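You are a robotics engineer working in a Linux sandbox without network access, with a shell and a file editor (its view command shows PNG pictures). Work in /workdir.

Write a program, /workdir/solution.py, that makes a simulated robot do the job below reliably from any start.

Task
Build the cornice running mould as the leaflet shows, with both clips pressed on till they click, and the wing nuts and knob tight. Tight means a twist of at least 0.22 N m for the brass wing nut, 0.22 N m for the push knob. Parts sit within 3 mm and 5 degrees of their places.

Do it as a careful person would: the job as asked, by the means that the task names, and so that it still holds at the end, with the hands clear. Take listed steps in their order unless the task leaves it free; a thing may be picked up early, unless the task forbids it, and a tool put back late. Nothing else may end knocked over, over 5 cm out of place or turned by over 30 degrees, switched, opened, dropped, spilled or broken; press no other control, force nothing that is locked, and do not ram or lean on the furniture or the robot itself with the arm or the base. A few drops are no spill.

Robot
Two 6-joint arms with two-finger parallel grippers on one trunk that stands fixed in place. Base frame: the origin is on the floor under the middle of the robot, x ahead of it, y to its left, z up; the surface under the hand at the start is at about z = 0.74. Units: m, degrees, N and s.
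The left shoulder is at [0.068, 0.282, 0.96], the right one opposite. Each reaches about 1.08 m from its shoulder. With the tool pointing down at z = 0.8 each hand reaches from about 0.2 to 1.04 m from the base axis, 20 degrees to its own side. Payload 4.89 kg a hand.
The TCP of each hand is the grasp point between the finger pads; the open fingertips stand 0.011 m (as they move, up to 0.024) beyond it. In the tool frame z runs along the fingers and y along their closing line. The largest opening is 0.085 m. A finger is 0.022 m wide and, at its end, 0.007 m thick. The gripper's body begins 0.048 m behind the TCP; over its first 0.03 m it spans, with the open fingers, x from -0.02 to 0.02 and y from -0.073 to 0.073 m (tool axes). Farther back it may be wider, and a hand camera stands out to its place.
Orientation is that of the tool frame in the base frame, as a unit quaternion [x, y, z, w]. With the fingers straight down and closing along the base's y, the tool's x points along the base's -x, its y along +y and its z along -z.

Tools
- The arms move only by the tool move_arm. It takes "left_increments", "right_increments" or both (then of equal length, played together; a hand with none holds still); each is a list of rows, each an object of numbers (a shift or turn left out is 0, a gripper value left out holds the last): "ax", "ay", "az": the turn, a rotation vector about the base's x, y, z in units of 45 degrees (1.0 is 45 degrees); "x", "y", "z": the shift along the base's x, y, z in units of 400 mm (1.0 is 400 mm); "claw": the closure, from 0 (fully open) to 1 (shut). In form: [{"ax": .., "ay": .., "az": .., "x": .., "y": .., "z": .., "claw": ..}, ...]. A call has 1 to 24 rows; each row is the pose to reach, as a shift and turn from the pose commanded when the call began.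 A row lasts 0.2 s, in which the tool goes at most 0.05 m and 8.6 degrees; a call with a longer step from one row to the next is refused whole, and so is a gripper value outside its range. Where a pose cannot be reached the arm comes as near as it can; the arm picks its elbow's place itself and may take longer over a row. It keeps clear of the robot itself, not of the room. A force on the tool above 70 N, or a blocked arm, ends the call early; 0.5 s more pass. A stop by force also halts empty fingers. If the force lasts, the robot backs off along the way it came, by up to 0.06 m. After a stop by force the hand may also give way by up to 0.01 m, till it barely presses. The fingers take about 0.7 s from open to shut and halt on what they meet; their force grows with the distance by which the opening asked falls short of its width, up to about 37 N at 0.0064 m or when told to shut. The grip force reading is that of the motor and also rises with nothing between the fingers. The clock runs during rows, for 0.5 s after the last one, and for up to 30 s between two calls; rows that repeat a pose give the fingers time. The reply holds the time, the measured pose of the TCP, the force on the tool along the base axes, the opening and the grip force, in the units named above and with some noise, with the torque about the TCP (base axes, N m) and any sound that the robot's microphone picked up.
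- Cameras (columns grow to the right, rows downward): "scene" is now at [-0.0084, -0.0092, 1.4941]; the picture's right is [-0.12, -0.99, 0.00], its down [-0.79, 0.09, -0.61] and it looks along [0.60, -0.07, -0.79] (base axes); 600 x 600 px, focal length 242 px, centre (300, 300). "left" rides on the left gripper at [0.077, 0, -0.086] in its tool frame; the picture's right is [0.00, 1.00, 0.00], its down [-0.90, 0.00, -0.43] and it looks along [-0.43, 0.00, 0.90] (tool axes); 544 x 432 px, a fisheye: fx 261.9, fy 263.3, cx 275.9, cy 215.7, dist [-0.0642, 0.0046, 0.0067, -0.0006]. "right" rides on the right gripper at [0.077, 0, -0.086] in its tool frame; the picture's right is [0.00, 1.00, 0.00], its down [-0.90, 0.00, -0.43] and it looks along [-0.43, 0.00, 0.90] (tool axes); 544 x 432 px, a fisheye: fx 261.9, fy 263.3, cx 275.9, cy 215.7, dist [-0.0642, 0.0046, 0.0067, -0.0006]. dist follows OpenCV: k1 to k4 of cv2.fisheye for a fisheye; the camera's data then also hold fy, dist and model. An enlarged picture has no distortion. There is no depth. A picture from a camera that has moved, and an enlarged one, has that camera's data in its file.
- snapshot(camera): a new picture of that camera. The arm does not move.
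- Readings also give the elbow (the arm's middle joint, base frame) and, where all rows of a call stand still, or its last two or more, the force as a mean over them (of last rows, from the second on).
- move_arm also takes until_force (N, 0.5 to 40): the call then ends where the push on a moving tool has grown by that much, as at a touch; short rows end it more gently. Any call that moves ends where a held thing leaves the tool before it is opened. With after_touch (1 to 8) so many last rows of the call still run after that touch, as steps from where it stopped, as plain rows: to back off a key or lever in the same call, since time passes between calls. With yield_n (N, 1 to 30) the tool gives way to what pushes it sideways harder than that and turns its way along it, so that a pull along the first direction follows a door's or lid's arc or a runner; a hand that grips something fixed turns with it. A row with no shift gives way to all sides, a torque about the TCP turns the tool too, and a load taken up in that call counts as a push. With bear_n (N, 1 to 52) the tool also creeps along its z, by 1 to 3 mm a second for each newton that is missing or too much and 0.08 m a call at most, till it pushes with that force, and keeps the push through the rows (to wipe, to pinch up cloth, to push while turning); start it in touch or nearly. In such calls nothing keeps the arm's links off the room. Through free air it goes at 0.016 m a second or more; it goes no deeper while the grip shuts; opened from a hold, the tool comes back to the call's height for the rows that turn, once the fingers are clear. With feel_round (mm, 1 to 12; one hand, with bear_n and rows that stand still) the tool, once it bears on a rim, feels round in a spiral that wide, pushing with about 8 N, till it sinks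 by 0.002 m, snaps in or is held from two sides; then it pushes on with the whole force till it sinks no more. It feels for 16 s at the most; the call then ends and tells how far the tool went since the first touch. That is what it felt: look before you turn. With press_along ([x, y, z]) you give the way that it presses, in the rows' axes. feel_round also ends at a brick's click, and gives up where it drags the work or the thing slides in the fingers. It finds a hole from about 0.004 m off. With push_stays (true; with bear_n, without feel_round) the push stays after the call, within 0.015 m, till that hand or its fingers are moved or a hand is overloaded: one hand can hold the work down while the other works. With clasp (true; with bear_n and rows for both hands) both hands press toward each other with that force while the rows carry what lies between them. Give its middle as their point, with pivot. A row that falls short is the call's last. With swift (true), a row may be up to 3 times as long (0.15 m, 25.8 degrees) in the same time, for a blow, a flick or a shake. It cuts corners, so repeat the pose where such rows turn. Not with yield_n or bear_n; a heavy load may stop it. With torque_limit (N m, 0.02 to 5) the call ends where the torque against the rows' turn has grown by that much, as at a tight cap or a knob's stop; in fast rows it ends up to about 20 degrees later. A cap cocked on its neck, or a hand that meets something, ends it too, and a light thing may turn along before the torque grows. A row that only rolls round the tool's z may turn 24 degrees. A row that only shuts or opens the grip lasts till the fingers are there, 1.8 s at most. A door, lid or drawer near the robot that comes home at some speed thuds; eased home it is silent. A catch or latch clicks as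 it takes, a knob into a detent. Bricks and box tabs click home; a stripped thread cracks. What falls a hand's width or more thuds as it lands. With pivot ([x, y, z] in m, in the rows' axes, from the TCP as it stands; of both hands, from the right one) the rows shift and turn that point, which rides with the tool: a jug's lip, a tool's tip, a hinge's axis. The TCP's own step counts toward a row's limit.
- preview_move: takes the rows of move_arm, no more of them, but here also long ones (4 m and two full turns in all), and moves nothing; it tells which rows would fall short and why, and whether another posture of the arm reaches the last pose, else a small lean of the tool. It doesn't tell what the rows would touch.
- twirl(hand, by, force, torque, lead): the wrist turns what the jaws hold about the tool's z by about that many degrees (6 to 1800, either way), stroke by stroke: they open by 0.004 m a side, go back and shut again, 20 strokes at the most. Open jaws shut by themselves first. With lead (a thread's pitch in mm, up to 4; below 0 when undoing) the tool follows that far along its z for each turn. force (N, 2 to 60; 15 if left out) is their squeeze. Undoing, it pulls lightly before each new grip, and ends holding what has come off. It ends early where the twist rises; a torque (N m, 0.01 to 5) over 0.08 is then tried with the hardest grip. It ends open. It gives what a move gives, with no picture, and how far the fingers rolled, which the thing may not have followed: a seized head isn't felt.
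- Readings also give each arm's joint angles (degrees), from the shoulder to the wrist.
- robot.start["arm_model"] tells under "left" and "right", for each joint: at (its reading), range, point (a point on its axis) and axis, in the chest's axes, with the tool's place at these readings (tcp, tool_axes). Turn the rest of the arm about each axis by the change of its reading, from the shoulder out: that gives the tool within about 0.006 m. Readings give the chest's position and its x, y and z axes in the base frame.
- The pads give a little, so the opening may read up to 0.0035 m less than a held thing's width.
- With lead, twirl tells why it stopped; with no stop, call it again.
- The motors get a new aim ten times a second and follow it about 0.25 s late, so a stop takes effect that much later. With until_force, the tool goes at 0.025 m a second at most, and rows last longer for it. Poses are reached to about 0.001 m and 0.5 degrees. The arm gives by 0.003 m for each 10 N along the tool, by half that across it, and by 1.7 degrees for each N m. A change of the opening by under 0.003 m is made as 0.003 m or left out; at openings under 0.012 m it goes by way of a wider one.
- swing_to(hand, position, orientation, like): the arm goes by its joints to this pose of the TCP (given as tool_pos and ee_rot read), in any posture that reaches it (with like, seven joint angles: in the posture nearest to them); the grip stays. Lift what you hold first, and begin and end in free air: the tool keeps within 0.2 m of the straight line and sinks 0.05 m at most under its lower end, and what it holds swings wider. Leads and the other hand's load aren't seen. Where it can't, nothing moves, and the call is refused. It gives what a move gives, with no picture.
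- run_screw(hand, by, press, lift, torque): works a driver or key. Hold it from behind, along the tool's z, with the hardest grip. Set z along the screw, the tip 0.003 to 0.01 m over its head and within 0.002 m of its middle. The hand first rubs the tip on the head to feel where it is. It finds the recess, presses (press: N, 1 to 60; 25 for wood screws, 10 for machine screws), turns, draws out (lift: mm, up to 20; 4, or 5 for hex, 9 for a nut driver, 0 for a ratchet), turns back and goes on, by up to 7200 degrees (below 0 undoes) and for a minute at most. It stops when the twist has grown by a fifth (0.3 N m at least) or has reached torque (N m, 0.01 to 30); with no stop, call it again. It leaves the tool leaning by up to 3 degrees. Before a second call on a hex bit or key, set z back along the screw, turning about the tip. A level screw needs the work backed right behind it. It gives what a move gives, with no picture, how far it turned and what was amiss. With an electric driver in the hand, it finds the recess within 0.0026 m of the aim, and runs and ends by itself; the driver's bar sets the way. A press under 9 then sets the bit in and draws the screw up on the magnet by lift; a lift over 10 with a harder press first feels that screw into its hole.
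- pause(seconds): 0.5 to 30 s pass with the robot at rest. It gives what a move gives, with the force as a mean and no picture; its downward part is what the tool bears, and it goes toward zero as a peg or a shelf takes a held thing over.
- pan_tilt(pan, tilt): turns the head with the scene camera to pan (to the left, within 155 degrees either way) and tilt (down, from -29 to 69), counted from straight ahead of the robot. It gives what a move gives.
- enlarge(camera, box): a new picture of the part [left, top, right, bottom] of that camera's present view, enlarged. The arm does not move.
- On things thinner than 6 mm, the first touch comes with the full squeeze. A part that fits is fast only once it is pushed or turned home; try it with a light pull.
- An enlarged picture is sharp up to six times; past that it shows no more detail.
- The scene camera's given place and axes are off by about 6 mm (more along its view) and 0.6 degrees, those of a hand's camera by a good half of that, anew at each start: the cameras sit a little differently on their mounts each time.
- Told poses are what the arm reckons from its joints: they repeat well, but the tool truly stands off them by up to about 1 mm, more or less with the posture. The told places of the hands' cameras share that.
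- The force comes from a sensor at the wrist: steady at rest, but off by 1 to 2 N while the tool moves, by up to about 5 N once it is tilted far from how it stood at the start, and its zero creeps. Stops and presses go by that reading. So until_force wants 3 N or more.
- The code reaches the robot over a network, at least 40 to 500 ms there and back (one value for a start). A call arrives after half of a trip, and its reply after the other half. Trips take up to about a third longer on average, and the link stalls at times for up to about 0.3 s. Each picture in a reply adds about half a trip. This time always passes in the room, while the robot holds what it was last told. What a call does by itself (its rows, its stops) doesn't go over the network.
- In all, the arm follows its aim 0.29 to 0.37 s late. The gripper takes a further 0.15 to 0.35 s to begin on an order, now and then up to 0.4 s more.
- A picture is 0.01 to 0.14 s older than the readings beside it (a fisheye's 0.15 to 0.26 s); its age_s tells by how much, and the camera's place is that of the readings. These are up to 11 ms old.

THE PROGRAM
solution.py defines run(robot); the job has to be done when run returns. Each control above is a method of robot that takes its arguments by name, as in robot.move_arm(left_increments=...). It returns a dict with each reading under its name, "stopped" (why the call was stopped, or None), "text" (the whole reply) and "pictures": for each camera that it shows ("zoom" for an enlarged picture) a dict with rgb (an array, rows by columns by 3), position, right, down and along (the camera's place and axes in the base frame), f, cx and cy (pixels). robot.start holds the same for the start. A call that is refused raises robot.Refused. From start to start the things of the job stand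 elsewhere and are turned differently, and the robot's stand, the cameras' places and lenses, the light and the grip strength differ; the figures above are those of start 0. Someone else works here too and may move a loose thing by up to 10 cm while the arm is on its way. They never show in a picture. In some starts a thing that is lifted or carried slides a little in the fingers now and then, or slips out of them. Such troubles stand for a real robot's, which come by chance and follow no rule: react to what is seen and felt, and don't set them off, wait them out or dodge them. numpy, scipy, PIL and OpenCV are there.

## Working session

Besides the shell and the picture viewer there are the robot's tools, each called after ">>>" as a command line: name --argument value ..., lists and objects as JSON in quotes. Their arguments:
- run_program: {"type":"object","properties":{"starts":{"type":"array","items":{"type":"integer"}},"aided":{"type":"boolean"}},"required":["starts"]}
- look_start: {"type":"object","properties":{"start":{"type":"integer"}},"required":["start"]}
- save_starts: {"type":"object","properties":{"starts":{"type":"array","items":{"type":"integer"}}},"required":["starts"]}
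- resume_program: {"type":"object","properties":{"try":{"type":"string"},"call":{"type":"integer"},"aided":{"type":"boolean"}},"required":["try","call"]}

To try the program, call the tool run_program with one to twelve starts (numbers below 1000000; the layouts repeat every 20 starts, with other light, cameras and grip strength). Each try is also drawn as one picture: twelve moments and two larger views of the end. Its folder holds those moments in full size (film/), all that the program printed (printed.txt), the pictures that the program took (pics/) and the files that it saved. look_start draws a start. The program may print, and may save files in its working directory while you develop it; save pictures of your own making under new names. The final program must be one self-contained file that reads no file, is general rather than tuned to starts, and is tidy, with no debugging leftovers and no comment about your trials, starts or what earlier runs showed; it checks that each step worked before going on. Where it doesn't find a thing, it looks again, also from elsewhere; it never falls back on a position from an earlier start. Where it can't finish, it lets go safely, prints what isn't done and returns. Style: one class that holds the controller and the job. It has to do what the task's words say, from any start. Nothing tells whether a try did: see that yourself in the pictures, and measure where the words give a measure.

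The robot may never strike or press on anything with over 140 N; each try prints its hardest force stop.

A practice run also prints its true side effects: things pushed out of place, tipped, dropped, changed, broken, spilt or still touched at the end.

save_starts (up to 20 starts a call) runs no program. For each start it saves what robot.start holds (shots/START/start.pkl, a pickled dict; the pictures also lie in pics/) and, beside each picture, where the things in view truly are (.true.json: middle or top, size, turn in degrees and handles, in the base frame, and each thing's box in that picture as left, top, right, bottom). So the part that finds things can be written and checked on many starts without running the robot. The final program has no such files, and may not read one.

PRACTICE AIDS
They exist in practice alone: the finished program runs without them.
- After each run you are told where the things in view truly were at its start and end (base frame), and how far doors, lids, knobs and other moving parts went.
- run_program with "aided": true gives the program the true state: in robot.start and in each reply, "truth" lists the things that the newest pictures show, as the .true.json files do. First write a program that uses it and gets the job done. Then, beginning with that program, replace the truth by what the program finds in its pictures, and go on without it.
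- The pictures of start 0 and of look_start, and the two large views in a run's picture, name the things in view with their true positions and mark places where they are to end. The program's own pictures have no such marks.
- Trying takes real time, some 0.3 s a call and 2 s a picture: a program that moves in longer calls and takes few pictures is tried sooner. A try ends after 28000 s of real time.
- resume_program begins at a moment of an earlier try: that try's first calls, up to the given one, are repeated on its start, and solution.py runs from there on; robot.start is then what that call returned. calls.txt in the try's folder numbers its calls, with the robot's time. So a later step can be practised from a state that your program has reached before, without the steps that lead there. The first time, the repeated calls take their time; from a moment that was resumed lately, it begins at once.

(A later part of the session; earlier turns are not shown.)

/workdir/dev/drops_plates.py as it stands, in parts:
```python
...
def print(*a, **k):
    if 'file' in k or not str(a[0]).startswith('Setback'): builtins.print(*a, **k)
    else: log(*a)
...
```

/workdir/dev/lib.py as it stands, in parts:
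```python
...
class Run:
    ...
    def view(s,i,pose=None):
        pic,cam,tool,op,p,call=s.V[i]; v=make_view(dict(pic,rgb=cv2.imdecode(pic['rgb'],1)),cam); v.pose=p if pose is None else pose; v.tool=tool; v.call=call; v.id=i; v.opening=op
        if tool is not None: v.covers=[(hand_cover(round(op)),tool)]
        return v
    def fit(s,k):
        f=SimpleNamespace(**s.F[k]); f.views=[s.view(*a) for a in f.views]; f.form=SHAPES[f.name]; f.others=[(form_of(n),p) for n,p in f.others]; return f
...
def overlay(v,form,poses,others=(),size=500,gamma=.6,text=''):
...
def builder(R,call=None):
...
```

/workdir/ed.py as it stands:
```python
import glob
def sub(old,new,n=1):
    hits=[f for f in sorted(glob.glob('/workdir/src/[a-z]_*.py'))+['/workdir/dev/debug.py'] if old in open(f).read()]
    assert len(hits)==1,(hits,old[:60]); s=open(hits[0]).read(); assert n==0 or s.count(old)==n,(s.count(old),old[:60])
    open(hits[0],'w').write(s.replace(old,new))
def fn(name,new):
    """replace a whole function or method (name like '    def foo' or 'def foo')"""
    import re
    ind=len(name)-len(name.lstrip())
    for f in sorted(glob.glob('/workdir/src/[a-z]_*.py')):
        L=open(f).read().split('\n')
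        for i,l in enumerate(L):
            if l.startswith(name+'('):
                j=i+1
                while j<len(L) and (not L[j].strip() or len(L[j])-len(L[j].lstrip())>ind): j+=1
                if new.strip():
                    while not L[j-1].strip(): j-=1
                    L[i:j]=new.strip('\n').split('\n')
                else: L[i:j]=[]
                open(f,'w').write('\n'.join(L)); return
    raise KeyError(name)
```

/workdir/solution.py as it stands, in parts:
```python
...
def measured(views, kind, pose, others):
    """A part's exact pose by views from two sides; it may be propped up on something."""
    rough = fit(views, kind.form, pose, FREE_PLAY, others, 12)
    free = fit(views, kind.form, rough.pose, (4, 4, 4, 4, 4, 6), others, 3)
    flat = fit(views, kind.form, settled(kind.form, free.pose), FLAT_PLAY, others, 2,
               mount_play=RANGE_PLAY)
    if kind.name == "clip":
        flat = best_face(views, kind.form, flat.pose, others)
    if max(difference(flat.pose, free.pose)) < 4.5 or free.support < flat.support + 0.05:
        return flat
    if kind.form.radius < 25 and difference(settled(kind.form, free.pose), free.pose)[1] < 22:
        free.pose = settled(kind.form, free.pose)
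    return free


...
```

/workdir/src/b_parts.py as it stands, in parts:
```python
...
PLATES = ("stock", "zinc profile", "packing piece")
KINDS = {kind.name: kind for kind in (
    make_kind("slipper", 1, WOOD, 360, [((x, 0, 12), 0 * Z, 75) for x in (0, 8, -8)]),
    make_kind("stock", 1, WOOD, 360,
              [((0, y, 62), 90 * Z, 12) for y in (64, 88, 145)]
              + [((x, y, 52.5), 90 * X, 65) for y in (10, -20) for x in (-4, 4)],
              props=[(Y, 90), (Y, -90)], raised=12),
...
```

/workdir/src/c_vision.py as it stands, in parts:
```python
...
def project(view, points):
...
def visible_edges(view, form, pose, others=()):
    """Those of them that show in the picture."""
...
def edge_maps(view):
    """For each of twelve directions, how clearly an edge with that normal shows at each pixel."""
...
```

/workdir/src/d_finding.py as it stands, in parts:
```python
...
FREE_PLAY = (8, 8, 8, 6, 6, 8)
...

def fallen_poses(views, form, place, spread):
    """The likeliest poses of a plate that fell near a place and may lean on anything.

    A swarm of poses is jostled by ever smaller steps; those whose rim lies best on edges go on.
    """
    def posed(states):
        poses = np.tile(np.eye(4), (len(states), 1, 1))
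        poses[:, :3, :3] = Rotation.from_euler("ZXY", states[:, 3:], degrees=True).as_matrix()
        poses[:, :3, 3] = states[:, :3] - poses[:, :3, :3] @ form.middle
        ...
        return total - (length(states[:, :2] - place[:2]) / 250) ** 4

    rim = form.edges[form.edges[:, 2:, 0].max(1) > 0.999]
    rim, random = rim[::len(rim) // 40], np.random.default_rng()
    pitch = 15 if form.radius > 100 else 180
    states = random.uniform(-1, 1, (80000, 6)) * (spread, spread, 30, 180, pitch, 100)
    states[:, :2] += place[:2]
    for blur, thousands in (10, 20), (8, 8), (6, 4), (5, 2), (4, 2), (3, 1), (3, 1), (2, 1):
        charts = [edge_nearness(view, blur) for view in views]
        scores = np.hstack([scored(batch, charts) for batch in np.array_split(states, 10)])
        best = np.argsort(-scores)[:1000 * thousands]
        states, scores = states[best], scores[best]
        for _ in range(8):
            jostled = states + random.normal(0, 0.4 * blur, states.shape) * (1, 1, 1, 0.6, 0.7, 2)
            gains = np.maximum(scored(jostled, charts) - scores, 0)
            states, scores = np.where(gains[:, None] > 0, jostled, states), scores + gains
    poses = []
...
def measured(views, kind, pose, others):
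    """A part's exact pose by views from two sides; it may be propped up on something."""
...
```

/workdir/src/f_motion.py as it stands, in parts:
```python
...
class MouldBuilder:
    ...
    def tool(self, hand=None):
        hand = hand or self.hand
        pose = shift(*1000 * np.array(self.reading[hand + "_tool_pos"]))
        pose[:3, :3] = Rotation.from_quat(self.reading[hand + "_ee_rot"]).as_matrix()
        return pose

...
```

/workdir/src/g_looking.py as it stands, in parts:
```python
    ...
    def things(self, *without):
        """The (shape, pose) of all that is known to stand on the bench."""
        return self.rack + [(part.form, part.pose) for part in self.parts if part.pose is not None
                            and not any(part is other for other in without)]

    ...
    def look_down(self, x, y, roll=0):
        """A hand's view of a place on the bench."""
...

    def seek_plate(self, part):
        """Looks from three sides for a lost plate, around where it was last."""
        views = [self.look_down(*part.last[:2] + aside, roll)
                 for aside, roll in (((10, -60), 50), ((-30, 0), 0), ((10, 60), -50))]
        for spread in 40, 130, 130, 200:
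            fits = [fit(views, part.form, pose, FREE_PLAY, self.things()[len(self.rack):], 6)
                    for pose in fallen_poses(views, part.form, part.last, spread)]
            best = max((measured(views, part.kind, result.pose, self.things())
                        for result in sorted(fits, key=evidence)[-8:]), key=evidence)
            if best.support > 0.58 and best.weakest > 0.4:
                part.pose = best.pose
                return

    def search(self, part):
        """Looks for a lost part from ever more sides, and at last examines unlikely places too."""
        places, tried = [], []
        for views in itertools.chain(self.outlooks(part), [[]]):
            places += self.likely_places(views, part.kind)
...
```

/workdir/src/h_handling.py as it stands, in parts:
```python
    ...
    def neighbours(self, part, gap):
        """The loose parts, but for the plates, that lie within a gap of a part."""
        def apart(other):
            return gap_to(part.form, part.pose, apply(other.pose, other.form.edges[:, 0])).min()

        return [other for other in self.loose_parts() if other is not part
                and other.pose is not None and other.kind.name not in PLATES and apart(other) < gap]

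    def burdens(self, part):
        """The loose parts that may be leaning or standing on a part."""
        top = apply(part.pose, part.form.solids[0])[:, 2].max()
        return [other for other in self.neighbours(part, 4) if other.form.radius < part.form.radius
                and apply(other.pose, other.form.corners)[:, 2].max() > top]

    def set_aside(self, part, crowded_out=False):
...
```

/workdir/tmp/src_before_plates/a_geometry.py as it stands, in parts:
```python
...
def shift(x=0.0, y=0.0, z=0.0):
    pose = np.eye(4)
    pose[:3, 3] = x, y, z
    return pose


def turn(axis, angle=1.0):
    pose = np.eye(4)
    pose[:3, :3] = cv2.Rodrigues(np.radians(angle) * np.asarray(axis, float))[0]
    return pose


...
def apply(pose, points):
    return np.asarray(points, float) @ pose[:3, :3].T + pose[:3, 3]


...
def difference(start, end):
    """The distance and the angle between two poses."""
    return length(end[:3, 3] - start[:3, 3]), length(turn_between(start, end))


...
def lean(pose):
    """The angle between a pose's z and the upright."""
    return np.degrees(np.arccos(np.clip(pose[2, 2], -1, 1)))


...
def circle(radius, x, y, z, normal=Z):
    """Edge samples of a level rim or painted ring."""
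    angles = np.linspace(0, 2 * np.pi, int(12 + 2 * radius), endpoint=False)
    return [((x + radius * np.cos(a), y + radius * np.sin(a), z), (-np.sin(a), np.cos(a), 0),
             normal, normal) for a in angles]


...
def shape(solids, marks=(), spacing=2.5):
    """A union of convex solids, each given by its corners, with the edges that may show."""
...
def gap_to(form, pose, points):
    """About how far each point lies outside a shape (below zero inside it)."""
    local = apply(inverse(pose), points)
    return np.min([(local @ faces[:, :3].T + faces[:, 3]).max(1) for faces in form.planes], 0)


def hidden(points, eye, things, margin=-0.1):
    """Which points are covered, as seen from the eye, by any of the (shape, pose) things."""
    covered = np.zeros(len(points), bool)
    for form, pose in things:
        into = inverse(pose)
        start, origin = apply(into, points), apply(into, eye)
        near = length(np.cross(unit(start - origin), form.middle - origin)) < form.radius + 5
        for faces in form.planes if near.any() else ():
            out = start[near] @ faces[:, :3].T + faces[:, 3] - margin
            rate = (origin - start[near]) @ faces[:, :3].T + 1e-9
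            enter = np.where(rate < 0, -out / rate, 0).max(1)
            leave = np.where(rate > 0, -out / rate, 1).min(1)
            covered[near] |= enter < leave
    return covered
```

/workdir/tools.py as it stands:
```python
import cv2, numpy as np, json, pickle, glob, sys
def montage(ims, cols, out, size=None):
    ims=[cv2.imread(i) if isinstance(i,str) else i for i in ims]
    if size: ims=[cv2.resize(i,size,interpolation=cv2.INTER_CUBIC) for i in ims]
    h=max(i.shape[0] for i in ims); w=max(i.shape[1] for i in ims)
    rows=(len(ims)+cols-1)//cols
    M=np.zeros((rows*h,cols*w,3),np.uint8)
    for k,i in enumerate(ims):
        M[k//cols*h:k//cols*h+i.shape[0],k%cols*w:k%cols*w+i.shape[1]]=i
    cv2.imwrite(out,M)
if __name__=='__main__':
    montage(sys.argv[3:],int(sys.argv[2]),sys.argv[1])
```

```bash
cd /workdir && sed -n '/^def edge_nearness/,/^def /p;/^def silhouette/,/^def /p;/^def visible_edges/,/^def /p' src/*.py | grep -v "^$" | cut -c1-110; cat dev/t24.py | cut -c1-220
```

```text
def visible_edges(view, form, pose, others=()):
    """Those of them that show in the picture."""
    edges = outline_edges(view, form, pose)
    points = apply(pose, edges[:, 0])
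    return edges[in_picture(view, project(view, points))
                 & ~hidden(points, view.pose[:3, 3], others)
                 & ~hidden(points, view.pose[:3, 3], view.covers, margin=1.5)]
def edge_lines(view, pose, edges):
def edge_nearness(view, blur):
    """For each of twelve directions, how near each pixel is to a lone edge with that normal."""
    ways = np.array([cv2.distanceTransform(np.uint8(layer < 110), cv2.DIST_L2, 3)
                     for layer in edge_maps(view)])
    near = 1 / (1 + (ways[:, 1:-1, 1:-1] / blur) ** 2)
    return np.pad(np.maximum(near - np.median(near, 0), 0), ((0, 0), (1, 1), (1, 1)))
def edge_scores(maps, pixels, across, radius):
def silhouette(view, things, margin=0):
    """The pixels that some (shape, pose) things cover."""
    mask = np.zeros(view.rgb.shape[:2], np.uint8)
    for form, pose in things:
        for corners in form.solids:
            pixels = project(view, apply(pose, corners)).clip(-2000, 2000).round()
            cv2.fillConvexPoly(mask, cv2.convexHull(pixels.astype(np.int32)), 1)
    return cv2.dilate(mask, np.ones((2 * margin + 1, 2 * margin + 1), np.uint8))
def on_grid(view, image, grid):
__name__='x'; exec(open('/workdir/dev/t21.py').read())
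import inspect
SRC=open('src/d_finding.py').read(); SRC=SRC[SRC.index('def fallen_poses'):SRC.index('def measured')]
NEAR=open('src/c_vision.py').read(); SRC+=NEAR[NEAR.index('def edge_nearness'):NEAR.index('def edge_scores')]
C=[]
for name,R,m,part,i,true,tilt in cases([f'027_start{s}' for s in (23,24,27,28)]):
    C.append(([R.view(i),R.view(i+2)],part.form,true,m.things()))
def trial(tag,*subs):
    s=SRC
    for a,b in subs: assert a in s,a; s=s.replace(a,b)
    exec(s,globals()); t=time.time(); out=[]
    for V,f,true,O in C:
        res=[fit(V,f,p,FREE_PLAY,O,8) for p in fallen_poses(V,f,V[0].tool[:3,3]-(30,0,0))]
        res=[fit(V,f,r.pose,FREE_PLAY,O,3) if r.support>.4 else r for r in res]
        ok=[length(apply(r.pose,f.middle)-true)<5 for r in res]; e=np.array([evidence(r) for r in res]); ok=np.array(ok)
        out.append(f"{ok.argmax() if ok.any() else '-'}({max(e[ok],default=0):.0f}/{max(e[~ok],default=0):.0f})")
    print(tag,' '.join(out),f'{(time.time()-t)/12:.0f}s',flush=True)
exec(open(sys.argv[1]).read())
```

```bash
cd /workdir && cat > tmp/e.py <<'E'
from ed import *
fn("def edge_nearness", '''
def edge_nearness(view, blur, known):
    """For each of twelve normals, how near each pixel is to a lone edge of no known thing."""
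    explained = np.zeros(view.rgb.shape[:2], np.uint8)
    for form, pose in known:
        for pixel in project(view, apply(pose, visible_edges(view, form, pose, known)[:, 0])):
            cv2.circle(explained, pixel.round().astype(int).tolist(), 2, 1, -1)
    ways = np.array([cv2.distanceTransform(np.uint8(layer < 110) | explained, cv2.DIST_L2, 3)
                     for layer in edge_maps(view)])
    near = 1 / (1 + (ways[:, 1:-1, 1:-1] / blur) ** 2)
    return np.pad(np.maximum(near - np.median(near, 0), 0), ((0, 0), (1, 1), (1, 1)))
''')
sub("def fallen_poses(views, form, place, spread):","def fallen_poses(views, form, place, spread, known):")
sub("edge_nearness(view, blur) for view in views","edge_nearness(view, blur, known) for view in views")
fn("    def seek_plate", '''
    def seek_plate(self, part):
        """Looks from three sides for a lost plate, around where it was last."""
        views = [self.look_down(*part.last[:2] + aside, roll)
                 for aside, roll in (((10, -60), 50), ((-30, 0), 0), ((10, 60), -50))]
        known = self.things()[len(self.rack):]
        for spread in 40, 130, 130, 200:
            fits = [fit(views, part.form, pose, FREE_PLAY, known, 6)
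                    for pose in fallen_poses(views, part.form, part.last, spread, known)]
            fits = [measured(views, part.kind, result.pose, self.things())
                    for result in sorted(fits, key=evidence)[-8:]]
            best = max((result for result in fits if not overlaps(part.form, result.pose, known)),
                       key=evidence, default=None)
            if best and best.support > 0.58 and best.weakest > 0.4:
                part.pose = best.pose
                return
''')
sub('''def hidden(points, eye''','''def overlaps(form, pose, things):
    """Whether a good deal of a shape would lie within one of some (shape, pose) things."""
    points = apply(pose, form.edges[:, 0])
    return any(np.mean(gap_to(*thing, points) < 0) > 0.15 for thing in things)


def hidden(points, eye''')
sub("""        return [other for other in self.neighbours(part, 4) if other.form.radius < part.form.radius
                and apply(other.pose, other.form.corners)[:, 2].max() > top]""",
"""        return [other for other in self.neighbours(part, 4) if other.form.radius < part.form.radius
                and apply(other.pose, other.form.corners)[:, 2].max() > top
                and part.kind.name not in PLATES]""")
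E
PYTHONPATH=. python3 tmp/e.py; cat > tmp/t.py <<'E'
exec(open('/workdir/dev/lib.py').read())
import re
for name in sys.argv[1:]:
    R=Run(name); seen=set()
    for l in open(R.dir+'/dev.txt'):
        g=re.match(r'\[(\d+) \d+s\] +seek_plate (stock|zinc profile|packing piece).*\[\(\[(.*)\], (\d+)\)\]',l)
        if not g or g[3] in seen: continue
        seen.add(g[3]); call=int(g[1]); true=1000*np.array(eval(g[3]))
        k=[i for i,f in enumerate(R.F) if f['name']==g[2] and len(f['views'])==3 and R.V[f['views'][-1][0]][5]==call]
        if not k: print('no fit',call); continue
        f=R.fit(k[-1]); m=builder(R,call); part=[p for p in m.parts if p.kind.name==g[2]][0]
        m.things=lambda *a:f.others; V=iter(f.views); m.look_down=lambda *a:next(V)
        part.pose=None; part.last=f.views[1].tool[:3,3]+(30,0,0); t=time.time(); m.seek_plate(part)
        print(name,g[2],g[4],None if part.pose is None else (apply(part.pose,part.form.middle)-true).round(),f'{time.time()-t:.0f}s',flush=True)
E
(timeout 560 python3 tmp/t.py 031_start32 031_start33 031_start31 > tmp/o1 2>&1 & timeout 560 python3 tmp/t.py 031_start34 031_start35 031_start36 > tmp/o2 2>&1; wait); cat tmp/o1 tmp/o2 | cut -c1-150 | tail -22
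```

```text
031_start32 stock 103 [0. 0. 0.] 22s
031_start32 zinc profile 3 None 81s
031_start33 zinc profile 99 [0. 0. 1.] 22s
031_start31 stock 85 [ 0. -1.  1.] 23s
031_start31 zinc profile 25 [ 1. -1.  0.] 22s
031_start31 packing piece 90 [ 0. -1.  0.] 19s
031_start31 packing piece 90 [ 1. -1.  0.] 37s
031_start34 stock 3 None 83s
031_start34 zinc profile 10 [1. 1. 0.] 20s
031_start34 packing piece 90 [-0.  1.  0.] 21s
031_start34 packing piece 90 [0. 1. 0.] 20s
031_start35 stock 90 [ 1. -1. -2.] 22s
031_start35 stock 90 [-1. -0.  1.] 21s
031_start35 packing piece 0 [-1. -1.  0.] 18s
031_start36 stock 2 [-0.  0.  0.] 20s
031_start36 zinc profile 2 [1. 1. 0.] 18s
031_start36 packing piece 66 [-0.  1.  1.] 16s
```

```bash
cd /workdir && cp tmp/t.py dev/t30.py && cat > tmp/t.py <<'E'
exec(open('/workdir/dev/lib.py').read())
ims=[]
for name,call,kn,true,yaw in ('031_start32',229,'zinc profile',(410,132,789),-88),('031_start34',207,'stock',(428,129,806),-90.6):
    R=Run(name)
    k=[i for i,f in enumerate(R.F) if f['name']==kn and len(f['views'])==3 and R.V[f['views'][-1][0]][5]==call]
    f=R.fit(k[-1]); print([v.pose[:3,3].round() for v in f.views])
    rs=[measured(f.views,KINDS[kn],shift(*true)@turn(Z,yaw)@turn(a,s)@shift(*-f.form.middle),f.others) for a in (X,Y) for s in (3,-3)]
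    for r in rs: print(round(r.support,2),round(r.weakest,2),r.count,apply(r.pose,f.form.middle),lean(r.pose).round(1))
    r=max(rs,key=evidence); ims+=[overlay(v,f.form,[(r.pose,(0,255,0))],f.others,330) for v in f.views]
cv2.imwrite('tmp/o.png',np.vstack([np.hstack(ims[:3]),np.hstack(ims[3:])]))
E
python3 tmp/t.py
```

```text
[array([353.,  62., 999.]), array([ 330.,  179., 1039.]), array([414., 265., 999.])]
0.45 0.37 673 [409.36 132.15 794.5 ] 0.0
0.45 0.36 673 [409.34 132.16 794.5 ] 0.0
0.45 0.36 673 [409.36 132.15 794.5 ] 0.0
0.45 0.36 673 [409.33 132.18 794.5 ] 0.0
[array([371.,  64., 999.]), array([ 351.,  183., 1038.]), array([439., 267., 999.])]
0.42 0.27 826 [427.61 130.92 811.5 ] 0.0
0.42 0.27 826 [427.62 130.93 811.5 ] 0.0
0.42 0.27 826 [427.61 130.92 811.5 ] 0.0
0.42 0.27 826 [427.61 130.92 811.5 ] 0.0
```

View /workdir/tmp/o.png

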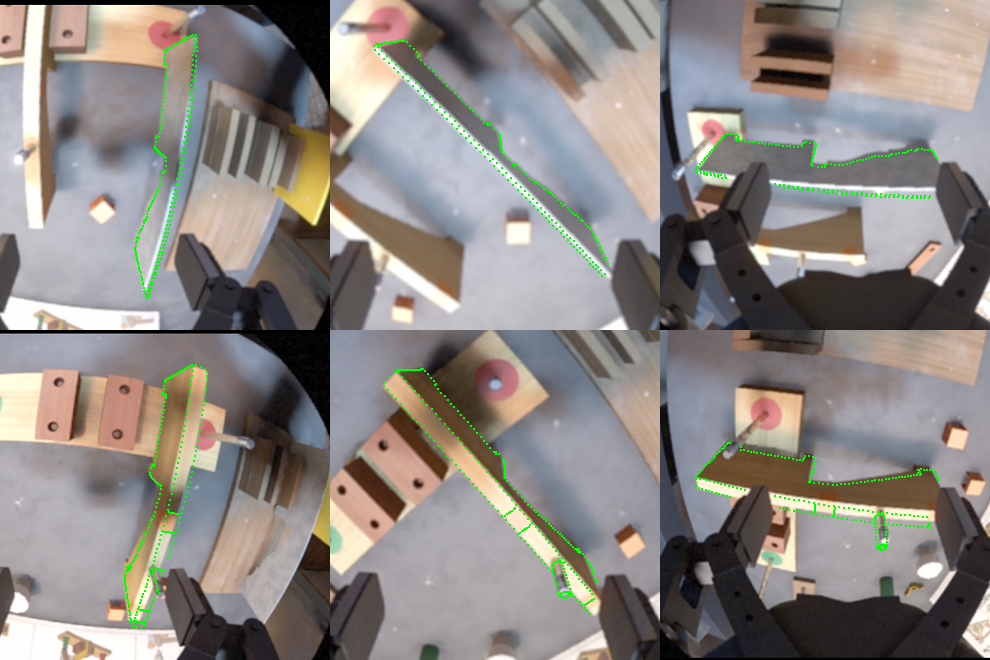

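```bash
cd /workdir && cat > tmp/t.py <<'E'
exec(open('/workdir/dev/lib.py').read())
n=0
for d in sorted(glob.glob('runs/02[89]_start*')+glob.glob('runs/031_*')):
    R=Run(d[5:]); F=R.F; key=[k for k in F[0] if F[0][k] in ('calibrate','zinc_sightings','rated','fit')] if 0 else None
    import re
    ids=[int(g[1]) for g in map(lambda l:re.search(r'fit#(\d+) measured',l),open(d+'/dev.txt')) if g]
    sup={int(g[1]):float(g[2]) for g in map(lambda l:re.search(r'fit#(\d+) measured .* s([\d.]+)/',l),open(d+'/dev.txt')) if g}
    for a,b,c in zip(ids[::3],ids[1::3],ids[2::3]):
        n+=1
        if max(difference(F[b]['pose'],F[c]['pose']))<4.5 and sup[b]>sup[c]+.12 and sup[b]>.55: print(d[5:],F[b]['name'],len(F[b]['views']),sup[b],sup[c],np.round(difference(F[b]['pose'],F[c]['pose']),1))
print(n)
E
python3 tmp/t.py | uniq | tail -25
```

```text
031_start32 zinc profile 3 0.75 0.45 [2.6 2.9]
031_start32 zinc profile 3 0.66 0.45 [3.  2.2]
031_start32 zinc profile 3 0.75 0.45 [2.7 2.9]
031_start32 zinc profile 3 0.75 0.45 [2.6 2.9]
031_start32 zinc profile 3 0.65 0.51 [1.3 0.8]
031_start32 zinc profile 3 0.68 0.5 [1.1 0.6]
031_start32 zinc profile 3 0.67 0.46 [1.7 1. ]
031_start32 zinc profile 3 0.66 0.46 [1.7 1.1]
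031_start32 zinc profile 3 0.67 0.47 [2.  1.3]
031_start32 zinc profile 3 0.67 0.46 [1.5 0.9]
031_start32 zinc profile 3 0.6 0.46 [1.2 0.7]
031_start34 stock 3 0.83 0.42 [2.9 3.1]
031_start34 stock 3 0.83 0.42 [3.  3.1]
031_start34 stock 4 0.86 0.56 [2.6 3. ]
031_start34 stock 4 0.85 0.7 [3.2 3.1]
031_start35 packing piece 3 0.61 0.43 [3.9 0.3]
1441
```

```bash
cd /workdir && cat > tmp/e.py <<'E'
from ed import *
sub("""    if max(difference(flat.pose, free.pose)) < 4.5 or free.support < flat.support + 0.05:
""","""    alike = max(difference(flat.pose, free.pose)) < 4.5
    if free.support < flat.support + (0.14 if alike else 0.05):
""")
E
PYTHONPATH=. python3 tmp/e.py; (timeout 400 python3 dev/t30.py 031_start32 > tmp/o1 2>&1 & timeout 400 python3 dev/t30.py 031_start34 > tmp/o2 2>&1; wait); cat tmp/o1 tmp/o2 | cut -c1-150 | tail; ls runs/031_start34 | grep -v state_; cat build.py; sed -n 1,20p src/a_geometry.py; python3 build.py final; python3 -m pyflakes solution.py 2>&1 | head -3; awk 'length>100' solution.py; wc solution.py
```

```text
031_start32 stock 103 [0. 0. 0.] 20s
031_start32 zinc profile 3 [-0. -0.  0.] 21s
031_start34 stock 3 [0. 1. 0.] 21s
031_start34 zinc profile 10 [1. 1. 0.] 20s
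031_start34 packing piece 90 [-0.  1.  0.] 15s
031_start34 packing piece 90 [0. 1. 0.] 16s
calls.txt
dev.txt
film
film.png
log.pkl
pics
printed.txt
solution.py
"""build.py [final] [stop=TITLE] [resume=runs/X/state_N.pkl] [extra=file]"""
import sys,glob
o=dict(a.split('=',1) if '=' in a else (a,1) for a in sys.argv[1:])
s=''.join(open(f).read() for f in sorted(glob.glob('/workdir/src/[a-z]_*.py')))
if 'final' not in o:
    d=open('/workdir/dev/debug.py').read()
    if 'extra' in o: d=d.replace('#EXTRA',open(o['extra']).read())
    import pickle; arm=pickle.dumps(pickle.load(open("/workdir/shots/0/start.pkl","rb"))["arm_model"])
    s+=d+f"\nARM={arm!r}\nSTOP_AT={o.get('stop')!r}\nRESUME={open(o['resume'],'rb').read() if 'resume' in o else None!r}\n"
open('/workdir/solution.py','w').write(s); compile(s,'solution.py','exec')
"""Builds the cornice running mould with two arms, guided by the hands' cameras and by touch.

Lengths are in millimetres and angles in degrees; a pose is a 4 x 4 matrix. The mould's frame
lies on the bench under the middle of the slipper: x runs to the green stud, y along the stock.
"""
import functools
import itertools
from types import SimpleNamespace

import cv2
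import numpy as np
from scipy import ndimage
from scipy.spatial import ConvexHull
from scipy.spatial.transform import Rotation

X, Y, Z = np.eye(3)
BENCH, BENCH_FRONT = 740.0, 195.0
HANDS = ("left", "right")


python3.13: No module named pyflakes
  2130  12597 105378 solution.py
```

```bash
cd /workdir && python3 build.py final && cat > tmp/unused.py <<'E'
import ast,collections,re
s=open('solution.py').read(); t=ast.parse(s)
loads=collections.Counter([n.id for n in ast.walk(t) if isinstance(n,ast.Name) and isinstance(n.ctx,ast.Load)]+[n.attr for n in ast.walk(t) if isinstance(n,ast.Attribute) and isinstance(n.ctx,ast.Load)])
for n in ast.walk(t):
    if isinstance(n,ast.FunctionDef):
        if not loads[n.name] and n.name not in('run','__init__'): print('unused fn',n.name)
        L={m.id for m in ast.walk(n) if isinstance(m,ast.Name) and isinstance(m.ctx,ast.Load)}
        for a in {a.arg for a in n.args.args}|{m.id for m in ast.walk(n) if isinstance(m,ast.Name) and isinstance(m.ctx,ast.Store)}:
            if a not in L and a!='_': print('unused local',n.name,a)
    if isinstance(n,ast.Attribute) and isinstance(n.ctx,ast.Store) and not loads[n.attr]: print('unused attr',n.attr)
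for n in t.body:
    if isinstance(n,ast.Assign):
        for m in ast.walk(n.targets[0]):
            if isinstance(m,ast.Name) and not loads[m.id]: print('unused const',m.id)
print(re.findall(r'.*(?:open\(|truth|pickle|imwrite|trial|debug|print\().*',s))
E
python3 tmp/unused.py; grep -n "#" solution.py | grep -v "# ---" | cut -c1-130
```

```text
unused local lose self
['def footprint(form, pose=np.eye(4)):', '    points = footprint(part.form, part.pose) + (BENCH + 1) * Z', '    outline, floor = footprint(form, pose), max(corners[:, 2].min(), BENCH)', '            free = room[cells(places[:, None] + footprint(part.form, turn(Z, yaw) @ rest))].min(1)', '        outline = spread(np.vstack([footprint(self.slipper.form), footprint(self.stock.form),', '                print(f"Setback: {trouble}.")', '            print("Not done:", ", ".join(seat.title for seat in pending))', '            print("The mould is built.")']
259:FACET = turn(Z, 15)[:3, 1]  # the edge over which the knob tips
321:WRIST = 242.0  # from the TCP back to the wrist's last bend
322:TRUNK = 242.0  # how near the wrist may come to the trunk's axis
634:FLOORS = (0, 12, 20, 60)  # the bench, the rack's board, the slipper and a cheek block on it
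861:BRINK = np.float32(1)  # the height that marks where the bench may end
1031:SEATED = 1.8  # how far above its place a part may be felt and still count as home
1032:PRESS = 22.0  # N, on a clip
1033:TWIST = 0.33  # N m, on the wing nuts and the knob
1034:STROKE = 155.0  # how far the wrist rolls to either side
1035:LEAD = 2.0  # the hand's advance for a turn: the thread's pitch and a light push
1036:NUTS = {"wing nut": 27.8, "knob": 47.0}  # the TCP's heights over their seats
```

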